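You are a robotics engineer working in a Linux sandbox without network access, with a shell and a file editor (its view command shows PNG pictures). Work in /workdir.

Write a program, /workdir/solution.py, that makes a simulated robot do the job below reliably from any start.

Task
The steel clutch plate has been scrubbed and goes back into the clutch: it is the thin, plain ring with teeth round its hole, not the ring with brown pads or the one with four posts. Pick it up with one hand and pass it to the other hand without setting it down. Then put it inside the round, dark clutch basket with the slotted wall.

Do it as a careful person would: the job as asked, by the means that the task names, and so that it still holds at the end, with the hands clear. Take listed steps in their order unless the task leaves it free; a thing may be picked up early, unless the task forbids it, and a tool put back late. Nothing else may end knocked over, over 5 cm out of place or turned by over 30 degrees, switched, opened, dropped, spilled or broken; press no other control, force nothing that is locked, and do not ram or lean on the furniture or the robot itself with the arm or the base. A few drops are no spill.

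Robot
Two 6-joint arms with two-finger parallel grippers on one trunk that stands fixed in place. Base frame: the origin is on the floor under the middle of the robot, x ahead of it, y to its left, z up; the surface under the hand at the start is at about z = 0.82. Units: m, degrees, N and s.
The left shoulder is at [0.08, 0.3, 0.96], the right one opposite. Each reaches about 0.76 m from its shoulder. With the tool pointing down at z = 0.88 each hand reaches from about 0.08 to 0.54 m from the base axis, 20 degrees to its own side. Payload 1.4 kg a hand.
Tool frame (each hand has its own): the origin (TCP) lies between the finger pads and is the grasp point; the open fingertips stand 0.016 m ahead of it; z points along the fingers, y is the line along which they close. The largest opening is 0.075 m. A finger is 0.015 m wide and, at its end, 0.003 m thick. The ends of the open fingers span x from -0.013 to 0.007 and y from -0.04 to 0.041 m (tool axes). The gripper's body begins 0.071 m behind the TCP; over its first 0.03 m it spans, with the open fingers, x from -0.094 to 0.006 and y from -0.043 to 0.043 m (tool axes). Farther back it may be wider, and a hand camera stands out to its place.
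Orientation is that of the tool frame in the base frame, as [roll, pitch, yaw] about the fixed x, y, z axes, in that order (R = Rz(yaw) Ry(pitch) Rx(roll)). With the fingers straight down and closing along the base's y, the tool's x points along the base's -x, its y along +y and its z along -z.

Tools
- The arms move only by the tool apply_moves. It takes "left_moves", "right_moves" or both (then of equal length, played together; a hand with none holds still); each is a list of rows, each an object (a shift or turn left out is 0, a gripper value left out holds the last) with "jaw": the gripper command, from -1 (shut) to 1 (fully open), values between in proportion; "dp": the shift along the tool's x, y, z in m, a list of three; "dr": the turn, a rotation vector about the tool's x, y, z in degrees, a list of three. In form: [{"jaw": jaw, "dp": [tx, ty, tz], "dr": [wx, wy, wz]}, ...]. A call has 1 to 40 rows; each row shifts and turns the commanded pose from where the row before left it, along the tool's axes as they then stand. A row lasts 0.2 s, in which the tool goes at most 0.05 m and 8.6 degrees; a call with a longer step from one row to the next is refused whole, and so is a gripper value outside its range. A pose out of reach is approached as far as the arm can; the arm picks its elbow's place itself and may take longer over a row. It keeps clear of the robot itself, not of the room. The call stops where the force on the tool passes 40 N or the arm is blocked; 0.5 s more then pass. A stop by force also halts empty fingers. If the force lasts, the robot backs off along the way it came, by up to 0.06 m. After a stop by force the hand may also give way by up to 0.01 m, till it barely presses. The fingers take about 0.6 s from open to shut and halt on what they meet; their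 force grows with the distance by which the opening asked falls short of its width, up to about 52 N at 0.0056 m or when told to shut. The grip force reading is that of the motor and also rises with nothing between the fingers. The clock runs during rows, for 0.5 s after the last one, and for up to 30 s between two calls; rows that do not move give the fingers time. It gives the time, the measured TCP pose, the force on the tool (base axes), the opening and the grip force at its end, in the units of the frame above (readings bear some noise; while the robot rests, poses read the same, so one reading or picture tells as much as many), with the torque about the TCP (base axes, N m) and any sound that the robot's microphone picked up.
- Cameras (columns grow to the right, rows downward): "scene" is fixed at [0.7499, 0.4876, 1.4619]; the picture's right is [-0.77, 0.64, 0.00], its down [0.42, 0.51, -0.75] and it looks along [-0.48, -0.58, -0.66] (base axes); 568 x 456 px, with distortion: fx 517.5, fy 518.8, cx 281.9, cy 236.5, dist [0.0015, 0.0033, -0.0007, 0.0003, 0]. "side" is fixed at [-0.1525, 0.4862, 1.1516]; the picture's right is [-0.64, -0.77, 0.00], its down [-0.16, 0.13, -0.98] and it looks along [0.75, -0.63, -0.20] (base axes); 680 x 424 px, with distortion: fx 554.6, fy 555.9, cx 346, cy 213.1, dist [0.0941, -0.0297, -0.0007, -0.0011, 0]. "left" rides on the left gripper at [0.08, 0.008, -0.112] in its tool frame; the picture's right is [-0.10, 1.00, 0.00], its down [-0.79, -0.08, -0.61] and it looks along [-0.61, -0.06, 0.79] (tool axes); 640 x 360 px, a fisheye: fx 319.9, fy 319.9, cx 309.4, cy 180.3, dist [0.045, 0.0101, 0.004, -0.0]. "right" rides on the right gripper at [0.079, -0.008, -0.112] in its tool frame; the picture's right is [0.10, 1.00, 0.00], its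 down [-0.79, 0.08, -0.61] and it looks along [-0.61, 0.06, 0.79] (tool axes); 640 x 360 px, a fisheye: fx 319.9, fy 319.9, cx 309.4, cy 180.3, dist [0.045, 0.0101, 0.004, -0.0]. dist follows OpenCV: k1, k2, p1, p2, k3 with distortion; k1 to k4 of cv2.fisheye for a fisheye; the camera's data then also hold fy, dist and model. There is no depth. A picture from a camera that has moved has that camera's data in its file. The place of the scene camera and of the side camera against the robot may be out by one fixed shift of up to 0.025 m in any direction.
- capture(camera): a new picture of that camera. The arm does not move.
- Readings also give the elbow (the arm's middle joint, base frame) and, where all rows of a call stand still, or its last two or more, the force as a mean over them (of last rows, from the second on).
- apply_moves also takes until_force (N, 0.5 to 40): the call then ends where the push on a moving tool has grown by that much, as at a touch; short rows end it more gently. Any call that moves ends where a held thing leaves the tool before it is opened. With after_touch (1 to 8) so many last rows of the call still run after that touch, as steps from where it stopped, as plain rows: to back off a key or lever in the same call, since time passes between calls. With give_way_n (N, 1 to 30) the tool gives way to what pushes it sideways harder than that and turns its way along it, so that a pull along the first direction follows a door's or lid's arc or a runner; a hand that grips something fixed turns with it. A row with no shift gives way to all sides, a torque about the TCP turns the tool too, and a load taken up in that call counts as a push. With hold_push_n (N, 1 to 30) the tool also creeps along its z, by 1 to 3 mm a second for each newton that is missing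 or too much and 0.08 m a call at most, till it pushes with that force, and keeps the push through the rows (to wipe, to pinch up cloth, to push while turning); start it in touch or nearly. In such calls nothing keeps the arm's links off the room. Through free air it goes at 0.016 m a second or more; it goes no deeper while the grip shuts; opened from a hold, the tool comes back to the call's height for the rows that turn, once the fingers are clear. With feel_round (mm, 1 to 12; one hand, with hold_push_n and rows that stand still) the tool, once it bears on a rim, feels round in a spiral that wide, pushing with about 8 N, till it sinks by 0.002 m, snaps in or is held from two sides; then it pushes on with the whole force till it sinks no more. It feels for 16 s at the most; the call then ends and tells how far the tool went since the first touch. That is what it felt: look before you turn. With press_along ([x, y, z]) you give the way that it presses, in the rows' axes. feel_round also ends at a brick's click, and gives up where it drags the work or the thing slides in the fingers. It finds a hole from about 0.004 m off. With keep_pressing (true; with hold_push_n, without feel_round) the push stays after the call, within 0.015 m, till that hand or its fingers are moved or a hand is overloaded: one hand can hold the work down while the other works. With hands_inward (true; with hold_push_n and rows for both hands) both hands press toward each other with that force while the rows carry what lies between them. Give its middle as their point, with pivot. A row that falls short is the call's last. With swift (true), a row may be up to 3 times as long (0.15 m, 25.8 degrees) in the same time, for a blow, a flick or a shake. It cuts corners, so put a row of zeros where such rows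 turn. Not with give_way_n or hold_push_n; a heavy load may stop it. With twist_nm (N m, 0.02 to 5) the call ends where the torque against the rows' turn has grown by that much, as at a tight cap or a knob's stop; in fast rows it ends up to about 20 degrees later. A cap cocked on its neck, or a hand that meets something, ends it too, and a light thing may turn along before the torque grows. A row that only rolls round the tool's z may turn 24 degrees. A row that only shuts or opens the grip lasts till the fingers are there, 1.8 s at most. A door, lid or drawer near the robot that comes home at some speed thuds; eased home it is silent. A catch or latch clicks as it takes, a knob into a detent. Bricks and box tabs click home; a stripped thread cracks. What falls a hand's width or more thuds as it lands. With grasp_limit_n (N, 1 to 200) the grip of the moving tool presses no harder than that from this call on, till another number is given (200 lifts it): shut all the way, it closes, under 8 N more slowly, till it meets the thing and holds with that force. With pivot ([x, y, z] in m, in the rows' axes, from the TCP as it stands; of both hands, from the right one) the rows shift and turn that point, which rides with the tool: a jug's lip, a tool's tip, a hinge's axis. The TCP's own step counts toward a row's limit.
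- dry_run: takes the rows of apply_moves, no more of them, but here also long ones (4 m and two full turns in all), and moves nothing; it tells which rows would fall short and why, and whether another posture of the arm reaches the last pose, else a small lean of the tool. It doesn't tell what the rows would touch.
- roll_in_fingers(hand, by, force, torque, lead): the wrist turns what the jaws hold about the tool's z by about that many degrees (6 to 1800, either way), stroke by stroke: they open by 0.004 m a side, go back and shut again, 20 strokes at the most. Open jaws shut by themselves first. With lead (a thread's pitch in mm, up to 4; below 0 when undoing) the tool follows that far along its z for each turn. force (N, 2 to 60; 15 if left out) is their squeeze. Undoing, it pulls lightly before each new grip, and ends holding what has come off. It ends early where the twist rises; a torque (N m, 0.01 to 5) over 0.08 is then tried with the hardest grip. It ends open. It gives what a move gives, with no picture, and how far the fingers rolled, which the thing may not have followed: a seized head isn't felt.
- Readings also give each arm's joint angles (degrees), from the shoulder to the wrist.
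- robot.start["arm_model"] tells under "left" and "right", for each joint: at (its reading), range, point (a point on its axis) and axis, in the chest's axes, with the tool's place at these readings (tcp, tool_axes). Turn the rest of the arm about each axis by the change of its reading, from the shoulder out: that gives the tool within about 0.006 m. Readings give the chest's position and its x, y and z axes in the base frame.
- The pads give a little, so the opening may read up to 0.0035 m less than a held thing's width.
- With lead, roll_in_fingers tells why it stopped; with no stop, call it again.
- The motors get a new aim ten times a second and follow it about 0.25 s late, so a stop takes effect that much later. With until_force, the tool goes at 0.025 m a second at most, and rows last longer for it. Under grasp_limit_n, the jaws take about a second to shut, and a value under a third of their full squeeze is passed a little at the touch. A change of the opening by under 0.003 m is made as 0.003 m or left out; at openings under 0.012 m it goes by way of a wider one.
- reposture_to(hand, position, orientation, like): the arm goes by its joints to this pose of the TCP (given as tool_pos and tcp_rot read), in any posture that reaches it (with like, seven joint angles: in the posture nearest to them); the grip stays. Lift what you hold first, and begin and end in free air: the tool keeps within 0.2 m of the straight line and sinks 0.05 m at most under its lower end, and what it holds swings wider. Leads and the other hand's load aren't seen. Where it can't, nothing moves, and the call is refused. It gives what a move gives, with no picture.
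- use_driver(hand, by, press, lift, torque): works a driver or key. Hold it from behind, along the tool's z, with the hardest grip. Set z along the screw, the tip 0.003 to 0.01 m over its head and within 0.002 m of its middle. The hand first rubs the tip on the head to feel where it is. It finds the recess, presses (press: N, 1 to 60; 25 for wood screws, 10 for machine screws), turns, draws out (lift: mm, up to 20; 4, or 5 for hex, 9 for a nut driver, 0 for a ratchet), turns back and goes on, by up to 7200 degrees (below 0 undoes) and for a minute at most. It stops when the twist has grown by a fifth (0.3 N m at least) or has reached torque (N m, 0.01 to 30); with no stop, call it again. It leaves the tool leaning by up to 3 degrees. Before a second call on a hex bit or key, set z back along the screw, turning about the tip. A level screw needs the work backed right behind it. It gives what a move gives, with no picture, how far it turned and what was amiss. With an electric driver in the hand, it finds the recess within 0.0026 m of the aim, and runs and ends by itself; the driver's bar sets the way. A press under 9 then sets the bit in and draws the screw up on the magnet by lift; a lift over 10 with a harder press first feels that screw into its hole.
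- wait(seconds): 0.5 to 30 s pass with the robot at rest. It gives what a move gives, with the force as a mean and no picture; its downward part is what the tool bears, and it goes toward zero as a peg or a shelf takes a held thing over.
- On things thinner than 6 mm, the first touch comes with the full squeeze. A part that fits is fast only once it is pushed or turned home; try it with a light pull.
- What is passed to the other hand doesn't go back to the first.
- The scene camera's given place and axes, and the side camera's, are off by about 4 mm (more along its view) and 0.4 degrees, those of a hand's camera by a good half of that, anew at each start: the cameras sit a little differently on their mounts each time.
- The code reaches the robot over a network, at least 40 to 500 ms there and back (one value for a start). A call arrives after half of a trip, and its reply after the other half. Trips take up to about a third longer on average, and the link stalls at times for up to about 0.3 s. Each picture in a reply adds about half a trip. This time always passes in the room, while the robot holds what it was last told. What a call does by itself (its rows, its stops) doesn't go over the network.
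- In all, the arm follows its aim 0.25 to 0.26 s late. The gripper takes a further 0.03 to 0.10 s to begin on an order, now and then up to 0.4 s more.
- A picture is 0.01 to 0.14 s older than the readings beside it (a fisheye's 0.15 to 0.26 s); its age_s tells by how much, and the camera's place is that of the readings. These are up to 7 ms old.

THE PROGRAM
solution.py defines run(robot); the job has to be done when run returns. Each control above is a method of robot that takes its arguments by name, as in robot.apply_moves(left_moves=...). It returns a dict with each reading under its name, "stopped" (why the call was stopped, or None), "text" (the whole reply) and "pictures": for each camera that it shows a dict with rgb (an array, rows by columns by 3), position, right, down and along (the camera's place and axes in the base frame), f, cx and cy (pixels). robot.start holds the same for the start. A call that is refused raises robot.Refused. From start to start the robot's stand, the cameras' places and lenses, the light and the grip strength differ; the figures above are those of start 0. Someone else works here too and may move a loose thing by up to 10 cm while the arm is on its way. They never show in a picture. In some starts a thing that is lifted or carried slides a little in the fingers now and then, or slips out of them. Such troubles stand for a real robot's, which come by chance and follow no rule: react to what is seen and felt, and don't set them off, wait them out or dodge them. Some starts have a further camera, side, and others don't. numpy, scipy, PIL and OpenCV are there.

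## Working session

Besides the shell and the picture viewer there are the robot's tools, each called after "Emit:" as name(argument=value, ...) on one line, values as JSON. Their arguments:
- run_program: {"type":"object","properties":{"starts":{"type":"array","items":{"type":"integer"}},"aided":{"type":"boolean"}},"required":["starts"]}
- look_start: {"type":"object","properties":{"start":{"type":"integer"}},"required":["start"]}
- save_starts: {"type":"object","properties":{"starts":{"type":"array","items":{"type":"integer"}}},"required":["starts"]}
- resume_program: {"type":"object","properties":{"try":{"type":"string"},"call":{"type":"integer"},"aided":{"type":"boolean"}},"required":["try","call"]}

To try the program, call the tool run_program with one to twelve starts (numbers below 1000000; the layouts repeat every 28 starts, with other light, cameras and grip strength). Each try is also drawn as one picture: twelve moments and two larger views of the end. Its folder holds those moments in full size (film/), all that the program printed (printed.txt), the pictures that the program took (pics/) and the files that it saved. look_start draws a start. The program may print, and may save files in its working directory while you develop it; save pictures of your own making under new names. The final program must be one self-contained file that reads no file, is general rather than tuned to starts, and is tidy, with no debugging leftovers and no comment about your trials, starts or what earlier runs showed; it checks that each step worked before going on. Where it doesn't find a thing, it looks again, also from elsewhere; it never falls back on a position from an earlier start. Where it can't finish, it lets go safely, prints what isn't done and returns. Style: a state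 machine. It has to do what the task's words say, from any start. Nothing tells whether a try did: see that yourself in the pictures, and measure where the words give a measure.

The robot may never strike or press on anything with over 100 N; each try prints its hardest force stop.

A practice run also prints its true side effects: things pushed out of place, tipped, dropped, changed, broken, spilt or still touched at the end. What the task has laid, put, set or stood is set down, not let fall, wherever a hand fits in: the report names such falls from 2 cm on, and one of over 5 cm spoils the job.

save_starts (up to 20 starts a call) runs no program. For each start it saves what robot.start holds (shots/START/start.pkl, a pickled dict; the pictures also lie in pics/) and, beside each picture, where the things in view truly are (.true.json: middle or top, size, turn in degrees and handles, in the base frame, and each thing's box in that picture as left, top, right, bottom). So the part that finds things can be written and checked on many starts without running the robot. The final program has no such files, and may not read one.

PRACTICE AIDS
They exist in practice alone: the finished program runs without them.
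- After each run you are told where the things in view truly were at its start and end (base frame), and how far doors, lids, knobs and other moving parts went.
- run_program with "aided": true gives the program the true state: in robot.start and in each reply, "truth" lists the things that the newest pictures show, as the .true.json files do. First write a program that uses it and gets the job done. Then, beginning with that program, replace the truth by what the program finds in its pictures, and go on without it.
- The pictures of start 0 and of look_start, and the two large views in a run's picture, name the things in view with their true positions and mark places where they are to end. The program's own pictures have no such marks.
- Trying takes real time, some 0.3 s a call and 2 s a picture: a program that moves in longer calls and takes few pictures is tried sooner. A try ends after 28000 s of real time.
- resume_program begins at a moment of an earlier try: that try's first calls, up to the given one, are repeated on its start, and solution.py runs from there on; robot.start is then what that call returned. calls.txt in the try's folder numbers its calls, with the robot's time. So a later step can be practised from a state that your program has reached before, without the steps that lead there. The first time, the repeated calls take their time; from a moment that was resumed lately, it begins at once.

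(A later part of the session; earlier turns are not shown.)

View /workdir/runs/023_start505055/film.png

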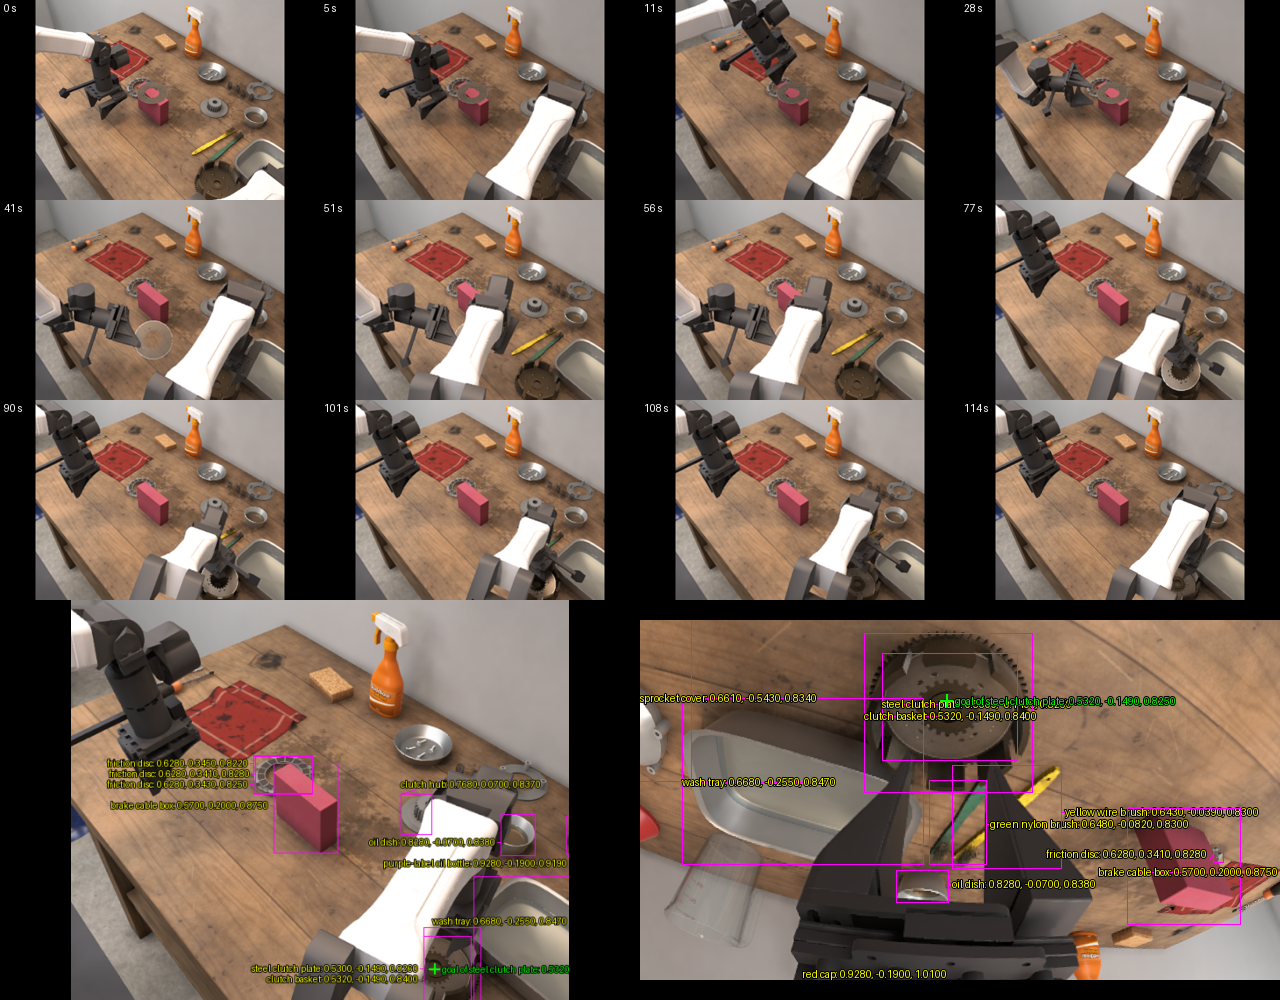

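Emit:
run_program(starts=[42000,42001,42003,42004,42006,42007,42009,42010,42012,42013,42015,42016])

```text
start 42000: the program ran to its end; ended at 105 s after 62 calls; force stops 0; side effects: none; picture: runs/024_start42000/film.png
truly, at the start (base frame, m): steel clutch plate middle [0.52, 0.2, 0.931], turned 0.0 degrees; clutch basket top [0.48, -0.15, 0.825], turned 0.0 degrees; brake cable box middle [0.52, 0.2, 0.875], turned 90.0 degrees; clutch basket middle [0.48, -0.15, 0.84], turned 0.0 degrees; friction disc middle [0.578, 0.341, 0.828], turned 26.0 degrees; friction disc middle [0.578, 0.343, 0.825], turned 13.0 degrees; friction disc middle [0.578, 0.345, 0.822], turned 0.0 degrees; wash tray middle [0.618, -0.255, 0.847], turned 90.0 degrees; green nylon brush middle [0.598, -0.082, 0.83], turned 0.0 degrees; sprocket cover middle [0.611, -0.543, 0.834], turned 88.0 degrees; yellow wire brush middle [0.593, -0.039, 0.83], turned -8.0 degrees; red rag middle [0.628, 0.57, 0.823], its own corners [[0.532, 0.436, 0.821], [0.75, 0.47, 0.821], [0.721, 0.704, 0.821], [0.498, 0.673, 0.821]], 99% lying open; clutch hub middle [0.718, 0.07, 0.837], turned 0.0 degrees; clutch bolt middle [0.839, 0.225, 0.828], turned -12.0 degrees
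truly, at the end (base frame, m): steel clutch plate middle [0.479, -0.15, 0.826], turned 52.0 degrees; clutch basket top [0.481, -0.15, 0.825], turned 0.0 degrees; clutch basket middle [0.481, -0.15, 0.84], turned 0.0 degrees; green nylon brush middle [0.598, -0.082, 0.83], turned 0.0 degrees; wash tray middle [0.618, -0.255, 0.847], turned 90.0 degrees; yellow wire brush middle [0.593, -0.039, 0.83], turned -8.0 degrees; brake cable box middle [0.52, 0.2, 0.875], turned 90.0 degrees; friction disc middle [0.578, 0.341, 0.828], turned 26.0 degrees; friction disc middle [0.578, 0.343, 0.825], turned 13.0 degrees; friction disc middle [0.578, 0.345, 0.822], turned 0.0 degrees; oil dish middle [0.778, -0.07, 0.838], turned 0.0 degrees; clutch hub middle [0.718, 0.07, 0.837], turned 0.0 degrees; sprocket cover middle [0.611, -0.543, 0.834], turned 88.0 degrees; red rag middle [0.628, 0.57, 0.823], its own corners [[0.532, 0.436, 0.821], [0.75, 0.47, 0.821], [0.721, 0.704, 0.821], [0.498, 0.673, 0.821]], 99% lying open; red cap middle [0.878, -0.19, 1.01], turned -90.0 degrees; purple-label oil bottle middle [0.878, -0.19, 0.919], turned -90.0 degrees
Done: the plate was passed from hand to hand and lies flat in the basket.

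start 42001: the program ran to its end; ended at 134 s after 68 calls; force stops 0; side effects: none; picture: runs/024_start42001/film.png
truly, at the start (base frame, m): steel clutch plate middle [0.57, 0.2, 0.931], turned 0.0 degrees; clutch basket top [0.53, -0.15, 0.825], turned 0.0 degrees; brake cable box middle [0.57, 0.2, 0.875], turned 90.0 degrees; clutch basket middle [0.53, -0.15, 0.84], turned 0.0 degrees; friction disc middle [0.628, 0.341, 0.828], turned 26.0 degrees; friction disc middle [0.628, 0.343, 0.825], turned 13.0 degrees; friction disc middle [0.628, 0.345, 0.822], turned 0.0 degrees; wash tray middle [0.668, -0.255, 0.847], turned 90.0 degrees; green nylon brush middle [0.648, -0.082, 0.83], turned 0.0 degrees; sprocket cover middle [0.661, -0.543, 0.834], turned 88.0 degrees; yellow wire brush middle [0.643, -0.039, 0.83], turned -8.0 degrees; red rag middle [0.678, 0.57, 0.823], its own corners [[0.582, 0.436, 0.821], [0.8, 0.47, 0.821], [0.771, 0.704, 0.821], [0.548, 0.673, 0.821]], 99% lying open; clutch hub middle [0.768, 0.07, 0.837], turned 0.0 degrees
truly, at the end (base frame, m): steel clutch plate middle [0.531, -0.151, 0.826], turned 44.0 degrees; clutch basket top [0.532, -0.15, 0.825], turned 0.0 degrees; clutch basket middle [0.532, -0.15, 0.84], turned 0.0 degrees; green nylon brush middle [0.648, -0.082, 0.83], turned 0.0 degrees; wash tray middle [0.668, -0.255, 0.847], turned 90.0 degrees; yellow wire brush middle [0.643, -0.039, 0.83], turned -8.0 degrees; brake cable box middle [0.57, 0.2, 0.875], turned 90.0 degrees; friction disc middle [0.628, 0.341, 0.828], turned 26.0 degrees; friction disc middle [0.628, 0.343, 0.825], turned 13.0 degrees; friction disc middle [0.628, 0.345, 0.822], turned 0.0 degrees; oil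 dish middle [0.828, -0.07, 0.838], turned 0.0 degrees; clutch hub middle [0.768, 0.07, 0.837], turned 0.0 degrees; sprocket cover middle [0.661, -0.543, 0.834], turned 88.0 degrees; red cap middle [0.928, -0.19, 1.01], turned -90.0 degrees; purple-label oil bottle middle [0.928, -0.19, 0.919], turned -90.0 degrees
Done: the plate was passed from hand to hand and lies flat in the basket.

start 42003: the program ran to its end; ended at 106 s after 64 calls; force stops 0; side effects: none; picture: runs/024_start42003/film.png
truly, at the start (base frame, m): steel clutch plate middle [0.52, 0.2, 0.931], turned 0.0 degrees; clutch basket top [0.48, -0.15, 0.825], turned 0.0 degrees; brake cable box middle [0.52, 0.2, 0.875], turned 90.0 degrees; clutch basket middle [0.48, -0.15, 0.84], turned 0.0 degrees; friction disc middle [0.578, 0.341, 0.828], turned 26.0 degrees; friction disc middle [0.578, 0.343, 0.825], turned 13.0 degrees; friction disc middle [0.578, 0.345, 0.822], turned 0.0 degrees; wash tray middle [0.618, -0.255, 0.847], turned 90.0 degrees; green nylon brush middle [0.598, -0.082, 0.83], turned 0.0 degrees; sprocket cover middle [0.611, -0.543, 0.834], turned 88.0 degrees; yellow wire brush middle [0.593, -0.039, 0.83], turned -8.0 degrees; red rag middle [0.628, 0.57, 0.823], its own corners [[0.532, 0.436, 0.821], [0.75, 0.47, 0.821], [0.721, 0.704, 0.821], [0.498, 0.673, 0.821]], 99% lying open; clutch hub middle [0.718, 0.07, 0.837], turned 0.0 degrees; clutch bolt middle [0.839, 0.225, 0.828], turned -12.0 degrees; oil dish middle [0.778, -0.07, 0.838], turned 0.0 degrees
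truly, at the end (base frame, m): steel clutch plate middle [0.481, -0.151, 0.826], turned 53.0 degrees; clutch basket top [0.481, -0.15, 0.825], turned 0.0 degrees; clutch basket middle [0.481, -0.15, 0.84], turned 0.0 degrees; wash tray middle [0.618, -0.255, 0.847], turned 90.0 degrees; green nylon brush middle [0.598, -0.082, 0.83], turned 0.0 degrees; yellow wire brush middle [0.593, -0.039, 0.83], turned -8.0 degrees; brake cable box middle [0.52, 0.2, 0.875], turned 90.0 degrees; friction disc middle [0.578, 0.341, 0.828], turned 26.0 degrees; friction disc middle [0.578, 0.343, 0.825], turned 13.0 degrees; friction disc middle [0.578, 0.345, 0.822], turned 0.0 degrees; oil dish middle [0.778, -0.07, 0.838], turned 0.0 degrees; clutch hub middle [0.718, 0.07, 0.837], turned 0.0 degrees; sprocket cover middle [0.611, -0.543, 0.834], turned 88.0 degrees; red cap middle [0.878, -0.19, 1.01], turned -90.0 degrees; red rag middle [0.628, 0.57, 0.823], its own corners [[0.532, 0.436, 0.821], [0.75, 0.47, 0.821], [0.721, 0.704, 0.821], [0.498, 0.673, 0.821]], 99% lying open; purple-label oil bottle middle [0.878, -0.19, 0.919], turned -90.0 degrees
Done: the plate was passed from hand to hand and lies flat in the basket.

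start 42004: the program ran to its end; ended at 103 s after 61 calls; force stops 0; side effects: none; picture: runs/024_start42004/film.png
truly, at the start (base frame, m): steel clutch plate middle [0.57, 0.2, 0.931], turned 0.0 degrees; clutch basket top [0.53, -0.15, 0.825], turned 0.0 degrees; brake cable box middle [0.57, 0.2, 0.875], turned 90.0 degrees; clutch basket middle [0.53, -0.15, 0.84], turned 0.0 degrees; friction disc middle [0.628, 0.341, 0.828], turned 26.0 degrees; friction disc middle [0.628, 0.343, 0.825], turned 13.0 degrees; friction disc middle [0.628, 0.345, 0.822], turned 0.0 degrees; wash tray middle [0.668, -0.255, 0.847], turned 90.0 degrees; green nylon brush middle [0.648, -0.082, 0.83], turned 0.0 degrees; sprocket cover middle [0.661, -0.543, 0.834], turned 88.0 degrees; yellow wire brush middle [0.643, -0.039, 0.83], turned -8.0 degrees; red rag middle [0.678, 0.57, 0.823], its own corners [[0.582, 0.436, 0.821], [0.8, 0.47, 0.821], [0.771, 0.704, 0.821], [0.548, 0.673, 0.821]], 99% lying open; clutch hub middle [0.768, 0.07, 0.837], turned 0.0 degrees
truly, at the end (base frame, m): steel clutch plate middle [0.533, -0.151, 0.826], turned 55.0 degrees; clutch basket top [0.533, -0.15, 0.825], turned -1.0 degrees; clutch basket middle [0.533, -0.15, 0.84], turned -1.0 degrees; green nylon brush middle [0.648, -0.082, 0.83], turned 0.0 degrees; wash tray middle [0.668, -0.255, 0.847], turned 90.0 degrees; yellow wire brush middle [0.643, -0.039, 0.83], turned -8.0 degrees; brake cable box middle [0.57, 0.2, 0.875], turned 90.0 degrees; friction disc middle [0.628, 0.341, 0.828], turned 26.0 degrees; friction disc middle [0.628, 0.343, 0.825], turned 13.0 degrees; friction disc middle [0.628, 0.345, 0.822], turned 0.0 degrees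; oil dish middle [0.828, -0.07, 0.838], turned 0.0 degrees; clutch hub middle [0.768, 0.07, 0.837], turned 0.0 degrees; sprocket cover middle [0.661, -0.543, 0.834], turned 88.0 degrees; purple-label oil bottle middle [0.928, -0.19, 0.919], turned -90.0 degrees; red cap middle [0.928, -0.19, 1.01], turned -90.0 degrees
Done: the plate was passed from hand to hand and lies flat in the basket.

start 42006: the program ran to its end; ended at 111 s after 62 calls; force stops 0; side effects: none; picture: runs/024_start42006/film.png
truly, at the start (base frame, m): steel clutch plate middle [0.52, 0.2, 0.931], turned 0.0 degrees; clutch basket top [0.48, -0.15, 0.825], turned 0.0 degrees; brake cable box middle [0.52, 0.2, 0.875], turned 90.0 degrees; clutch basket middle [0.48, -0.15, 0.84], turned 0.0 degrees; friction disc middle [0.578, 0.341, 0.828], turned 26.0 degrees; friction disc middle [0.578, 0.343, 0.825], turned 13.0 degrees; friction disc middle [0.578, 0.345, 0.822], turned 0.0 degrees; wash tray middle [0.618, -0.255, 0.847], turned 90.0 degrees; green nylon brush middle [0.598, -0.082, 0.83], turned 0.0 degrees; sprocket cover middle [0.611, -0.543, 0.834], turned 88.0 degrees; yellow wire brush middle [0.593, -0.039, 0.83], turned -8.0 degrees; red rag middle [0.628, 0.57, 0.823], its own corners [[0.532, 0.436, 0.821], [0.75, 0.47, 0.821], [0.721, 0.704, 0.821], [0.498, 0.673, 0.821]], 99% lying open; clutch hub middle [0.718, 0.07, 0.837], turned 0.0 degrees; oil dish middle [0.778, -0.07, 0.838], turned 0.0 degrees
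truly, at the end (base frame, m): steel clutch plate middle [0.481, -0.151, 0.826], turned 56.0 degrees; clutch basket top [0.481, -0.15, 0.825], turned 0.0 degrees; clutch basket middle [0.481, -0.15, 0.84], turned 0.0 degrees; green nylon brush middle [0.598, -0.082, 0.83], turned 0.0 degrees; wash tray middle [0.618, -0.255, 0.847], turned 90.0 degrees; yellow wire brush middle [0.593, -0.039, 0.83], turned -8.0 degrees; brake cable box middle [0.52, 0.2, 0.875], turned 90.0 degrees; friction disc middle [0.578, 0.341, 0.828], turned 26.0 degrees; friction disc middle [0.578, 0.343, 0.825], turned 13.0 degrees; friction disc middle [0.578, 0.345, 0.822], turned 0.0 degrees; oil dish middle [0.778, -0.07, 0.838], turned 0.0 degrees; clutch hub middle [0.718, 0.07, 0.837], turned 0.0 degrees; sprocket cover middle [0.611, -0.543, 0.834], turned 88.0 degrees; red rag middle [0.628, 0.57, 0.823], its own corners [[0.532, 0.436, 0.821], [0.75, 0.47, 0.821], [0.721, 0.704, 0.821], [0.498, 0.673, 0.821]], 99% lying open; red cap middle [0.878, -0.19, 1.01], turned -90.0 degrees; purple-label oil bottle middle [0.878, -0.19, 0.919], turned -90.0 degrees
Done: the plate was passed from hand to hand and lies flat in the basket.

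start 42007: the program ran to its end; ended at 120 s after 69 calls; force stops 0; side effects: none; picture: runs/024_start42007/film.png
truly, at the start (base frame, m): steel clutch plate middle [0.57, 0.2, 0.931], turned 0.0 degrees; clutch basket top [0.53, -0.15, 0.825], turned 0.0 degrees; brake cable box middle [0.57, 0.2, 0.875], turned 90.0 degrees; clutch basket middle [0.53, -0.15, 0.84], turned 0.0 degrees; friction disc middle [0.628, 0.341, 0.828], turned 26.0 degrees; friction disc middle [0.628, 0.343, 0.825], turned 13.0 degrees; friction disc middle [0.628, 0.345, 0.822], turned 0.0 degrees; wash tray middle [0.668, -0.255, 0.847], turned 90.0 degrees; green nylon brush middle [0.648, -0.082, 0.83], turned 0.0 degrees; sprocket cover middle [0.661, -0.543, 0.834], turned 88.0 degrees; yellow wire brush middle [0.643, -0.039, 0.83], turned -8.0 degrees; red rag middle [0.678, 0.57, 0.823], its own corners [[0.582, 0.436, 0.821], [0.8, 0.47, 0.821], [0.771, 0.704, 0.821], [0.548, 0.673, 0.821]], 99% lying open; clutch hub middle [0.768, 0.07, 0.837], turned 0.0 degrees
truly, at the end (base frame, m): steel clutch plate middle [0.531, -0.151, 0.826], turned 52.0 degrees; clutch basket top [0.531, -0.15, 0.825], turned 0.0 degrees; clutch basket middle [0.531, -0.15, 0.84], turned 0.0 degrees; wash tray middle [0.668, -0.255, 0.847], turned 90.0 degrees; green nylon brush middle [0.648, -0.082, 0.83], turned 0.0 degrees; yellow wire brush middle [0.643, -0.039, 0.83], turned -8.0 degrees; brake cable box middle [0.57, 0.2, 0.875], turned 90.0 degrees; friction disc middle [0.628, 0.341, 0.828], turned 26.0 degrees; friction disc middle [0.628, 0.343, 0.825], turned 13.0 degrees; friction disc middle [0.628, 0.345, 0.822], turned 0.0 degrees; oil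 dish middle [0.828, -0.07, 0.838], turned 0.0 degrees; clutch hub middle [0.768, 0.07, 0.837], turned 0.0 degrees; sprocket cover middle [0.661, -0.543, 0.834], turned 88.0 degrees; red cap middle [0.928, -0.19, 1.01], turned -90.0 degrees; purple-label oil bottle middle [0.928, -0.19, 0.919], turned -90.0 degrees
Done: the plate was passed from hand to hand and lies flat in the basket.

start 42009: the program ran to its end; ended at 120 s after 66 calls; force stops 0; side effects: none; picture: runs/024_start42009/film.png
truly, at the start (base frame, m): steel clutch plate middle [0.52, 0.2, 0.931], turned 0.0 degrees; clutch basket top [0.48, -0.15, 0.825], turned 0.0 degrees; brake cable box middle [0.52, 0.2, 0.875], turned 90.0 degrees; clutch basket middle [0.48, -0.15, 0.84], turned 0.0 degrees; friction disc middle [0.578, 0.341, 0.828], turned 26.0 degrees; friction disc middle [0.578, 0.343, 0.825], turned 13.0 degrees; friction disc middle [0.578, 0.345, 0.822], turned 0.0 degrees; wash tray middle [0.618, -0.255, 0.847], turned 90.0 degrees; right workbench drawer middle [0.521, -0.277, 0.678], slid to 0.0 (shut 0.0, open 0.545); left workbench drawer middle [0.521, 0.418, 0.678], slid to 0.0 (shut 0.0, open 0.545); green nylon brush middle [0.598, -0.082, 0.83], turned 0.0 degrees; sprocket cover middle [0.611, -0.543, 0.834], turned 88.0 degrees; yellow wire brush middle [0.593, -0.039, 0.83], turned -8.0 degrees; red rag middle [0.628, 0.57, 0.823], its own corners [[0.532, 0.436, 0.821], [0.75, 0.47, 0.821], [0.721, 0.704, 0.821], [0.498, 0.673, 0.821]], 99% lying open; clutch hub middle [0.718, 0.07, 0.837], turned 0.0 degrees; oil dish middle [0.778, -0.07, 0.838], turned 0.0 degrees
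truly, at the end (base frame, m): steel clutch plate middle [0.48, -0.149, 0.826], turned 62.0 degrees; clutch basket top [0.481, -0.15, 0.825], turned 0.0 degrees; clutch basket middle [0.481, -0.15, 0.84], turned 0.0 degrees; wash tray middle [0.618, -0.255, 0.847], turned 90.0 degrees; green nylon brush middle [0.598, -0.082, 0.83], turned 0.0 degrees; yellow wire brush middle [0.593, -0.039, 0.83], turned -8.0 degrees; brake cable box middle [0.52, 0.2, 0.875], turned 90.0 degrees; friction disc middle [0.578, 0.341, 0.828], turned 26.0 degrees; friction disc middle [0.578, 0.343, 0.825], turned 13.0 degrees; right workbench drawer middle [0.521, -0.277, 0.678], slid to 0.0 (shut 0.0, open 0.545); friction disc middle [0.578, 0.345, 0.822], turned 0.0 degrees; oil dish middle [0.778, -0.07, 0.838], turned 0.0 degrees; clutch hub middle [0.718, 0.07, 0.837], turned 0.0 degrees; left workbench drawer middle [0.521, 0.418, 0.678], slid to 0.0 (shut 0.0, open 0.545); sprocket cover middle [0.611, -0.543, 0.834], turned 88.0 degrees; red rag middle [0.628, 0.57, 0.823], its own corners [[0.532, 0.436, 0.821], [0.75, 0.47, 0.821], [0.721, 0.704, 0.821], [0.498, 0.673, 0.821]], 99% lying open
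truly, parts that move: right workbench drawer slides from 0 (shut) to 545 (open) mm: 0 at the start, 0 to 0 on the way, 0 at the end; left workbench drawer slides from 0 (shut) to 545 (open) mm: 0 at the start, 0 to 0 on the way, 0 at the end
Done: the plate was passed from hand to hand and lies flat in the basket.

start 42010: the program ran to its end; ended at 100 s after 62 calls; force stops 0; side effects: none; picture: runs/024_start42010/film.png
truly, at the start (base frame, m): steel clutch plate middle [0.57, 0.2, 0.931], turned 0.0 degrees; clutch basket top [0.53, -0.15, 0.825], turned 0.0 degrees; brake cable box middle [0.57, 0.2, 0.875], turned 90.0 degrees; clutch basket middle [0.53, -0.15, 0.84], turned 0.0 degrees; friction disc middle [0.628, 0.341, 0.828], turned 26.0 degrees; friction disc middle [0.628, 0.343, 0.825], turned 13.0 degrees; friction disc middle [0.628, 0.345, 0.822], turned 0.0 degrees; wash tray middle [0.668, -0.255, 0.847], turned 90.0 degrees; green nylon brush middle [0.648, -0.082, 0.83], turned 0.0 degrees; sprocket cover middle [0.661, -0.543, 0.834], turned 88.0 degrees; yellow wire brush middle [0.643, -0.039, 0.83], turned -8.0 degrees; red rag middle [0.678, 0.57, 0.823], its own corners [[0.582, 0.436, 0.821], [0.8, 0.47, 0.821], [0.771, 0.704, 0.821], [0.548, 0.673, 0.821]], 99% lying open; clutch hub middle [0.768, 0.07, 0.837], turned 0.0 degrees
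truly, at the end (base frame, m): steel clutch plate middle [0.528, -0.15, 0.826], turned 47.0 degrees; clutch basket top [0.53, -0.15, 0.825], turned 0.0 degrees; clutch basket middle [0.53, -0.15, 0.84], turned 0.0 degrees; green nylon brush middle [0.648, -0.082, 0.83], turned 0.0 degrees; wash tray middle [0.668, -0.255, 0.847], turned 90.0 degrees; yellow wire brush middle [0.643, -0.039, 0.83], turned -8.0 degrees; brake cable box middle [0.57, 0.2, 0.875], turned 90.0 degrees; friction disc middle [0.628, 0.341, 0.828], turned 26.0 degrees; friction disc middle [0.628, 0.343, 0.825], turned 13.0 degrees; friction disc middle [0.628, 0.345, 0.822], turned 0.0 degrees; oil dish middle [0.828, -0.07, 0.838], turned 0.0 degrees; clutch hub middle [0.768, 0.07, 0.837], turned 0.0 degrees; sprocket cover middle [0.661, -0.543, 0.834], turned 88.0 degrees; red cap middle [0.928, -0.19, 1.01], turned -90.0 degrees; purple-label oil bottle middle [0.928, -0.19, 0.919], turned -90.0 degrees
Done: the plate was passed from hand to hand and lies flat in the basket.

start 42012: the program ran to its end; ended at 109 s after 67 calls; force stops 0; side effects: none; picture: runs/024_start42012/film.png
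truly, at the start (base frame, m): steel clutch plate middle [0.52, 0.2, 0.931], turned 0.0 degrees; clutch basket top [0.48, -0.15, 0.825], turned 0.0 degrees; brake cable box middle [0.52, 0.2, 0.875], turned 90.0 degrees; clutch basket middle [0.48, -0.15, 0.84], turned 0.0 degrees; friction disc middle [0.578, 0.341, 0.828], turned 26.0 degrees; friction disc middle [0.578, 0.343, 0.825], turned 13.0 degrees; friction disc middle [0.578, 0.345, 0.822], turned 0.0 degrees; wash tray middle [0.618, -0.255, 0.847], turned 90.0 degrees; green nylon brush middle [0.598, -0.082, 0.83], turned 0.0 degrees; sprocket cover middle [0.611, -0.543, 0.834], turned 88.0 degrees; yellow wire brush middle [0.593, -0.039, 0.83], turned -8.0 degrees; red rag middle [0.628, 0.57, 0.823], its own corners [[0.532, 0.436, 0.821], [0.75, 0.47, 0.821], [0.721, 0.704, 0.821], [0.498, 0.673, 0.821]], 99% lying open; clutch hub middle [0.718, 0.07, 0.837], turned 0.0 degrees
truly, at the end (base frame, m): steel clutch plate middle [0.481, -0.15, 0.826], turned 59.0 degrees; clutch basket top [0.482, -0.15, 0.825], turned 0.0 degrees; clutch basket middle [0.482, -0.15, 0.84], turned 0.0 degrees; wash tray middle [0.618, -0.255, 0.847], turned 90.0 degrees; green nylon brush middle [0.598, -0.082, 0.83], turned 0.0 degrees; yellow wire brush middle [0.593, -0.039, 0.83], turned -8.0 degrees; brake cable box middle [0.52, 0.2, 0.875], turned 90.0 degrees; friction disc middle [0.578, 0.341, 0.828], turned 26.0 degrees; friction disc middle [0.578, 0.343, 0.825], turned 13.0 degrees; friction disc middle [0.578, 0.345, 0.822], turned 0.0 degrees; oil dish middle [0.778, -0.07, 0.838], turned 0.0 degrees; clutch hub middle [0.718, 0.07, 0.837], turned 0.0 degrees; sprocket cover middle [0.611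, -0.543, 0.834], turned 88.0 degrees; red rag middle [0.628, 0.57, 0.823], its own corners [[0.532, 0.436, 0.821], [0.75, 0.47, 0.821], [0.721, 0.704, 0.821], [0.498, 0.673, 0.821]], 99% lying open; purple-label oil bottle middle [0.878, -0.19, 0.919], turned -90.0 degrees; red cap middle [0.878, -0.19, 1.01], turned -90.0 degrees
Done: the plate was passed from hand to hand and lies flat in the basket.

start 42013: the program ran to its end; ended at 111 s after 65 calls; force stops 0; side effects: none; picture: runs/024_start42013/film.png
truly, at the start (base frame, m): steel clutch plate middle [0.57, 0.2, 0.931], turned 0.0 degrees; clutch basket top [0.53, -0.15, 0.825], turned 0.0 degrees; brake cable box middle [0.57, 0.2, 0.875], turned 90.0 degrees; clutch basket middle [0.53, -0.15, 0.84], turned 0.0 degrees; friction disc middle [0.628, 0.341, 0.828], turned 26.0 degrees; friction disc middle [0.628, 0.343, 0.825], turned 13.0 degrees; friction disc middle [0.628, 0.345, 0.822], turned 0.0 degrees; wash tray middle [0.668, -0.255, 0.847], turned 90.0 degrees; green nylon brush middle [0.648, -0.082, 0.83], turned 0.0 degrees; sprocket cover middle [0.661, -0.543, 0.834], turned 88.0 degrees; yellow wire brush middle [0.643, -0.039, 0.83], turned -8.0 degrees; red rag middle [0.678, 0.57, 0.823], its own corners [[0.582, 0.436, 0.821], [0.8, 0.47, 0.821], [0.771, 0.704, 0.821], [0.548, 0.673, 0.821]], 99% lying open; clutch hub middle [0.768, 0.07, 0.837], turned 0.0 degrees
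truly, at the end (base frame, m): steel clutch plate middle [0.532, -0.151, 0.826], turned 35.0 degrees; clutch basket top [0.532, -0.151, 0.825], turned 0.0 degrees; clutch basket middle [0.532, -0.151, 0.84], turned 0.0 degrees; green nylon brush middle [0.648, -0.082, 0.83], turned 0.0 degrees; wash tray middle [0.668, -0.255, 0.847], turned 90.0 degrees; yellow wire brush middle [0.643, -0.039, 0.83], turned -8.0 degrees; brake cable box middle [0.57, 0.2, 0.875], turned 90.0 degrees; friction disc middle [0.628, 0.341, 0.828], turned 26.0 degrees; friction disc middle [0.628, 0.343, 0.825], turned 13.0 degrees; friction disc middle [0.628, 0.345, 0.822], turned 0.0 degrees; oil dish middle [0.828, -0.07, 0.838], turned 0.0 degrees; clutch hub middle [0.768, 0.07, 0.837], turned 0.0 degrees; sprocket cover middle [0.661, -0.543, 0.834], turned 88.0 degrees; purple-label oil bottle middle [0.928, -0.19, 0.919], turned -90.0 degrees; red cap middle [0.928, -0.19, 1.01], turned -90.0 degrees
Done: the plate was passed from hand to hand and lies flat in the basket.

start 42015: the program ran to its end; ended at 110 s after 64 calls; force stops 0; side effects: none; picture: runs/024_start42015/film.png
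truly, at the start (base frame, m): steel clutch plate middle [0.52, 0.2, 0.931], turned 0.0 degrees; clutch basket top [0.48, -0.15, 0.825], turned 0.0 degrees; brake cable box middle [0.52, 0.2, 0.875], turned 90.0 degrees; clutch basket middle [0.48, -0.15, 0.84], turned 0.0 degrees; friction disc middle [0.578, 0.341, 0.828], turned 26.0 degrees; friction disc middle [0.578, 0.343, 0.825], turned 13.0 degrees; friction disc middle [0.578, 0.345, 0.822], turned 0.0 degrees; wash tray middle [0.618, -0.255, 0.847], turned 90.0 degrees; right workbench drawer middle [0.521, -0.277, 0.678], slid to 0.0 (shut 0.0, open 0.545); green nylon brush middle [0.598, -0.082, 0.83], turned 0.0 degrees; sprocket cover middle [0.611, -0.543, 0.834], turned 88.0 degrees; yellow wire brush middle [0.593, -0.039, 0.83], turned -8.0 degrees; red rag middle [0.628, 0.57, 0.823], its own corners [[0.532, 0.436, 0.821], [0.75, 0.47, 0.821], [0.721, 0.704, 0.821], [0.498, 0.673, 0.821]], 99% lying open; clutch hub middle [0.718, 0.07, 0.837], turned 0.0 degrees; oil dish middle [0.778, -0.07, 0.838], turned 0.0 degrees
truly, at the end (base frame, m): steel clutch plate middle [0.482, -0.15, 0.826], turned 53.0 degrees; clutch basket top [0.482, -0.15, 0.825], turned 0.0 degrees; clutch basket middle [0.482, -0.15, 0.84], turned 0.0 degrees; wash tray middle [0.618, -0.255, 0.847], turned 90.0 degrees; green nylon brush middle [0.598, -0.082, 0.83], turned 0.0 degrees; yellow wire brush middle [0.593, -0.039, 0.83], turned -8.0 degrees; brake cable box middle [0.52, 0.2, 0.875], turned 90.0 degrees; friction disc middle [0.578, 0.341, 0.828], turned 26.0 degrees; friction disc middle [0.578, 0.343, 0.825], turned 13.0 degrees; friction disc middle [0.578, 0.345, 0.822], turned 0.0 degrees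; right workbench drawer middle [0.521, -0.277, 0.678], slid to 0.0 (shut 0.0, open 0.545); oil dish middle [0.778, -0.07, 0.838], turned 0.0 degrees; clutch hub middle [0.718, 0.07, 0.837], turned 0.0 degrees; sprocket cover middle [0.611, -0.543, 0.834], turned 88.0 degrees; red rag middle [0.628, 0.57, 0.823], its own corners [[0.532, 0.436, 0.821], [0.75, 0.47, 0.821], [0.721, 0.704, 0.821], [0.498, 0.673, 0.821]], 99% lying open; red cap middle [0.878, -0.19, 1.01], turned -90.0 degrees
truly, parts that move: right workbench drawer slides from 0 (shut) to 545 (open) mm: 0 at the start, 0 to 0 on the way, 0 at the end
Done: the plate was passed from hand to hand and lies flat in the basket.

start 42016: the program ran to its end; ended at 108 s after 59 calls; force stops 0; side effects: none; picture: runs/024_start42016/film.png
truly, at the start (base frame, m): steel clutch plate middle [0.57, 0.2, 0.931], turned 0.0 degrees; clutch basket top [0.53, -0.15, 0.825], turned 0.0 degrees; brake cable box middle [0.57, 0.2, 0.875], turned 90.0 degrees; clutch basket middle [0.53, -0.15, 0.84], turned 0.0 degrees; friction disc middle [0.628, 0.341, 0.828], turned 26.0 degrees; friction disc middle [0.628, 0.343, 0.825], turned 13.0 degrees; friction disc middle [0.628, 0.345, 0.822], turned 0.0 degrees; wash tray middle [0.668, -0.255, 0.847], turned 90.0 degrees; green nylon brush middle [0.648, -0.082, 0.83], turned 0.0 degrees; sprocket cover middle [0.661, -0.543, 0.834], turned 88.0 degrees; yellow wire brush middle [0.643, -0.039, 0.83], turned -8.0 degrees; red rag middle [0.678, 0.57, 0.823], its own corners [[0.582, 0.436, 0.821], [0.8, 0.47, 0.821], [0.771, 0.704, 0.821], [0.548, 0.673, 0.821]], 99% lying open; clutch hub middle [0.768, 0.07, 0.837], turned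 0.0 degrees
truly, at the end (base frame, m): steel clutch plate middle [0.532, -0.15, 0.826], turned 41.0 degrees; clutch basket top [0.532, -0.15, 0.825], turned 0.0 degrees; clutch basket middle [0.532, -0.15, 0.84], turned 0.0 degrees; green nylon brush middle [0.648, -0.082, 0.83], turned 0.0 degrees; wash tray middle [0.668, -0.255, 0.847], turned 90.0 degrees; yellow wire brush middle [0.643, -0.039, 0.83], turned -8.0 degrees; brake cable box middle [0.57, 0.2, 0.875], turned 90.0 degrees; friction disc middle [0.628, 0.341, 0.828], turned 26.0 degrees; friction disc middle [0.628, 0.343, 0.825], turned 13.0 degrees; friction disc middle [0.628, 0.345, 0.822], turned 0.0 degrees; oil dish middle [0.828, -0.07, 0.838], turned 0.0 degrees; clutch hub middle [0.768, 0.07, 0.837], turned 0.0 degrees; sprocket cover middle [0.661, -0.543, 0.834], turned 88.0 degrees; purple-label oil bottle middle [0.928, -0.19, 0.919], turned -90.0 degrees; red cap middle [0.928, -0.19, 1.01], turned -90.0 degrees
Done: the plate was passed from hand to hand and lies flat in the basket.
```

```bash
cd /workdir; python3 - <<'EOF'
import glob,cv2,numpy as np
ims=[]
for d in sorted(glob.glob('runs/024_*')):
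    f=sorted(glob.glob(d+'/pics/*right.png'))[-1]
    im=cv2.imread(f)[0:260,150:490].copy(); cv2.putText(im,d.split('start')[1],(4,18),0,.6,(0,0,255),2); ims.append(im)
cv2.imwrite('/tmp/ends.png',np.vstack([np.hstack(ims[i:i+4]) for i in range(0,12,4)]))
EOF
cat runs/023_*/printed.txt runs/024_*/printed.txt | sort | uniq -c; md5sum solution.py runs/024_start42016/solution.py runs/023_start300/solution.py
```

```text
     24 Done: the plate was passed from hand to hand and lies flat in the basket.
fe231a4b9d1ef2df0b0f585578ed9aca  solution.py
fe231a4b9d1ef2df0b0f585578ed9aca  runs/024_start42016/solution.py
fe231a4b9d1ef2df0b0f585578ed9aca  runs/023_start300/solution.py
```

View /tmp/ends.png

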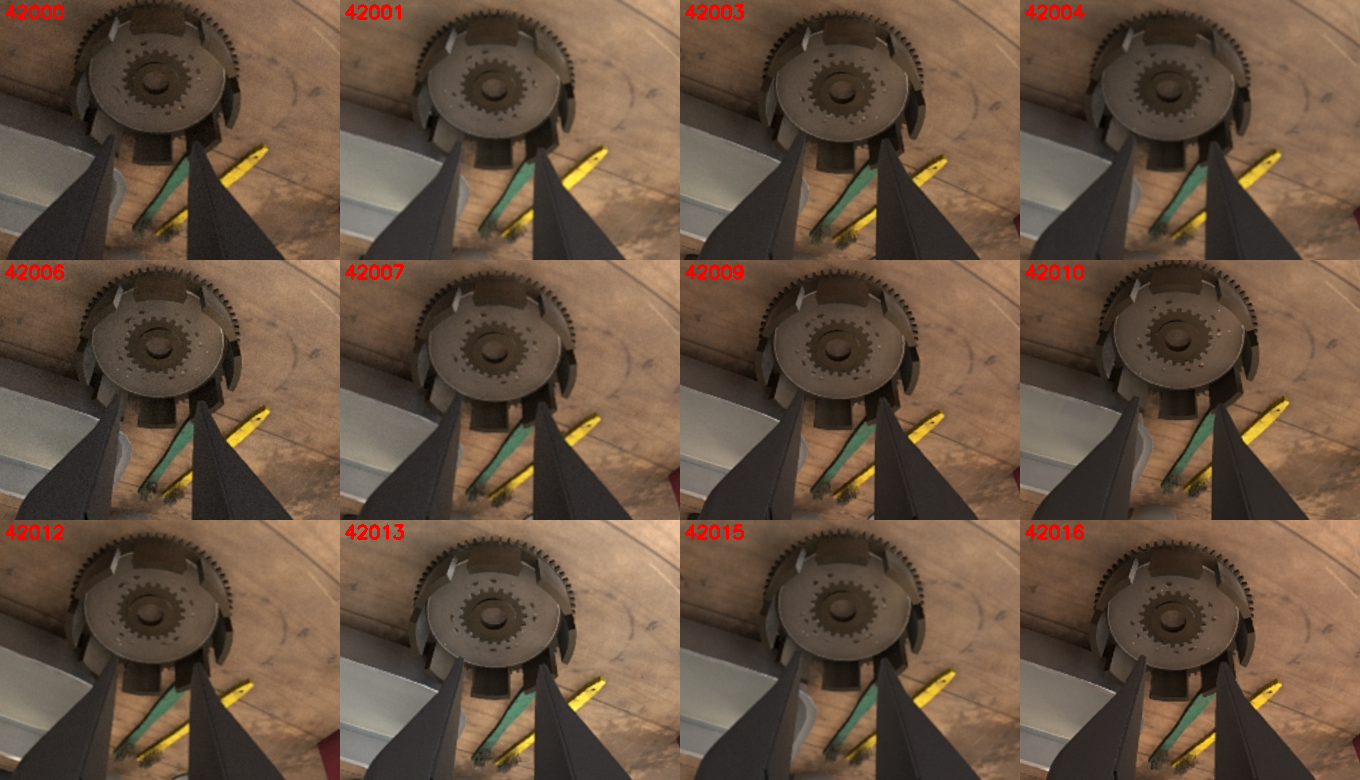

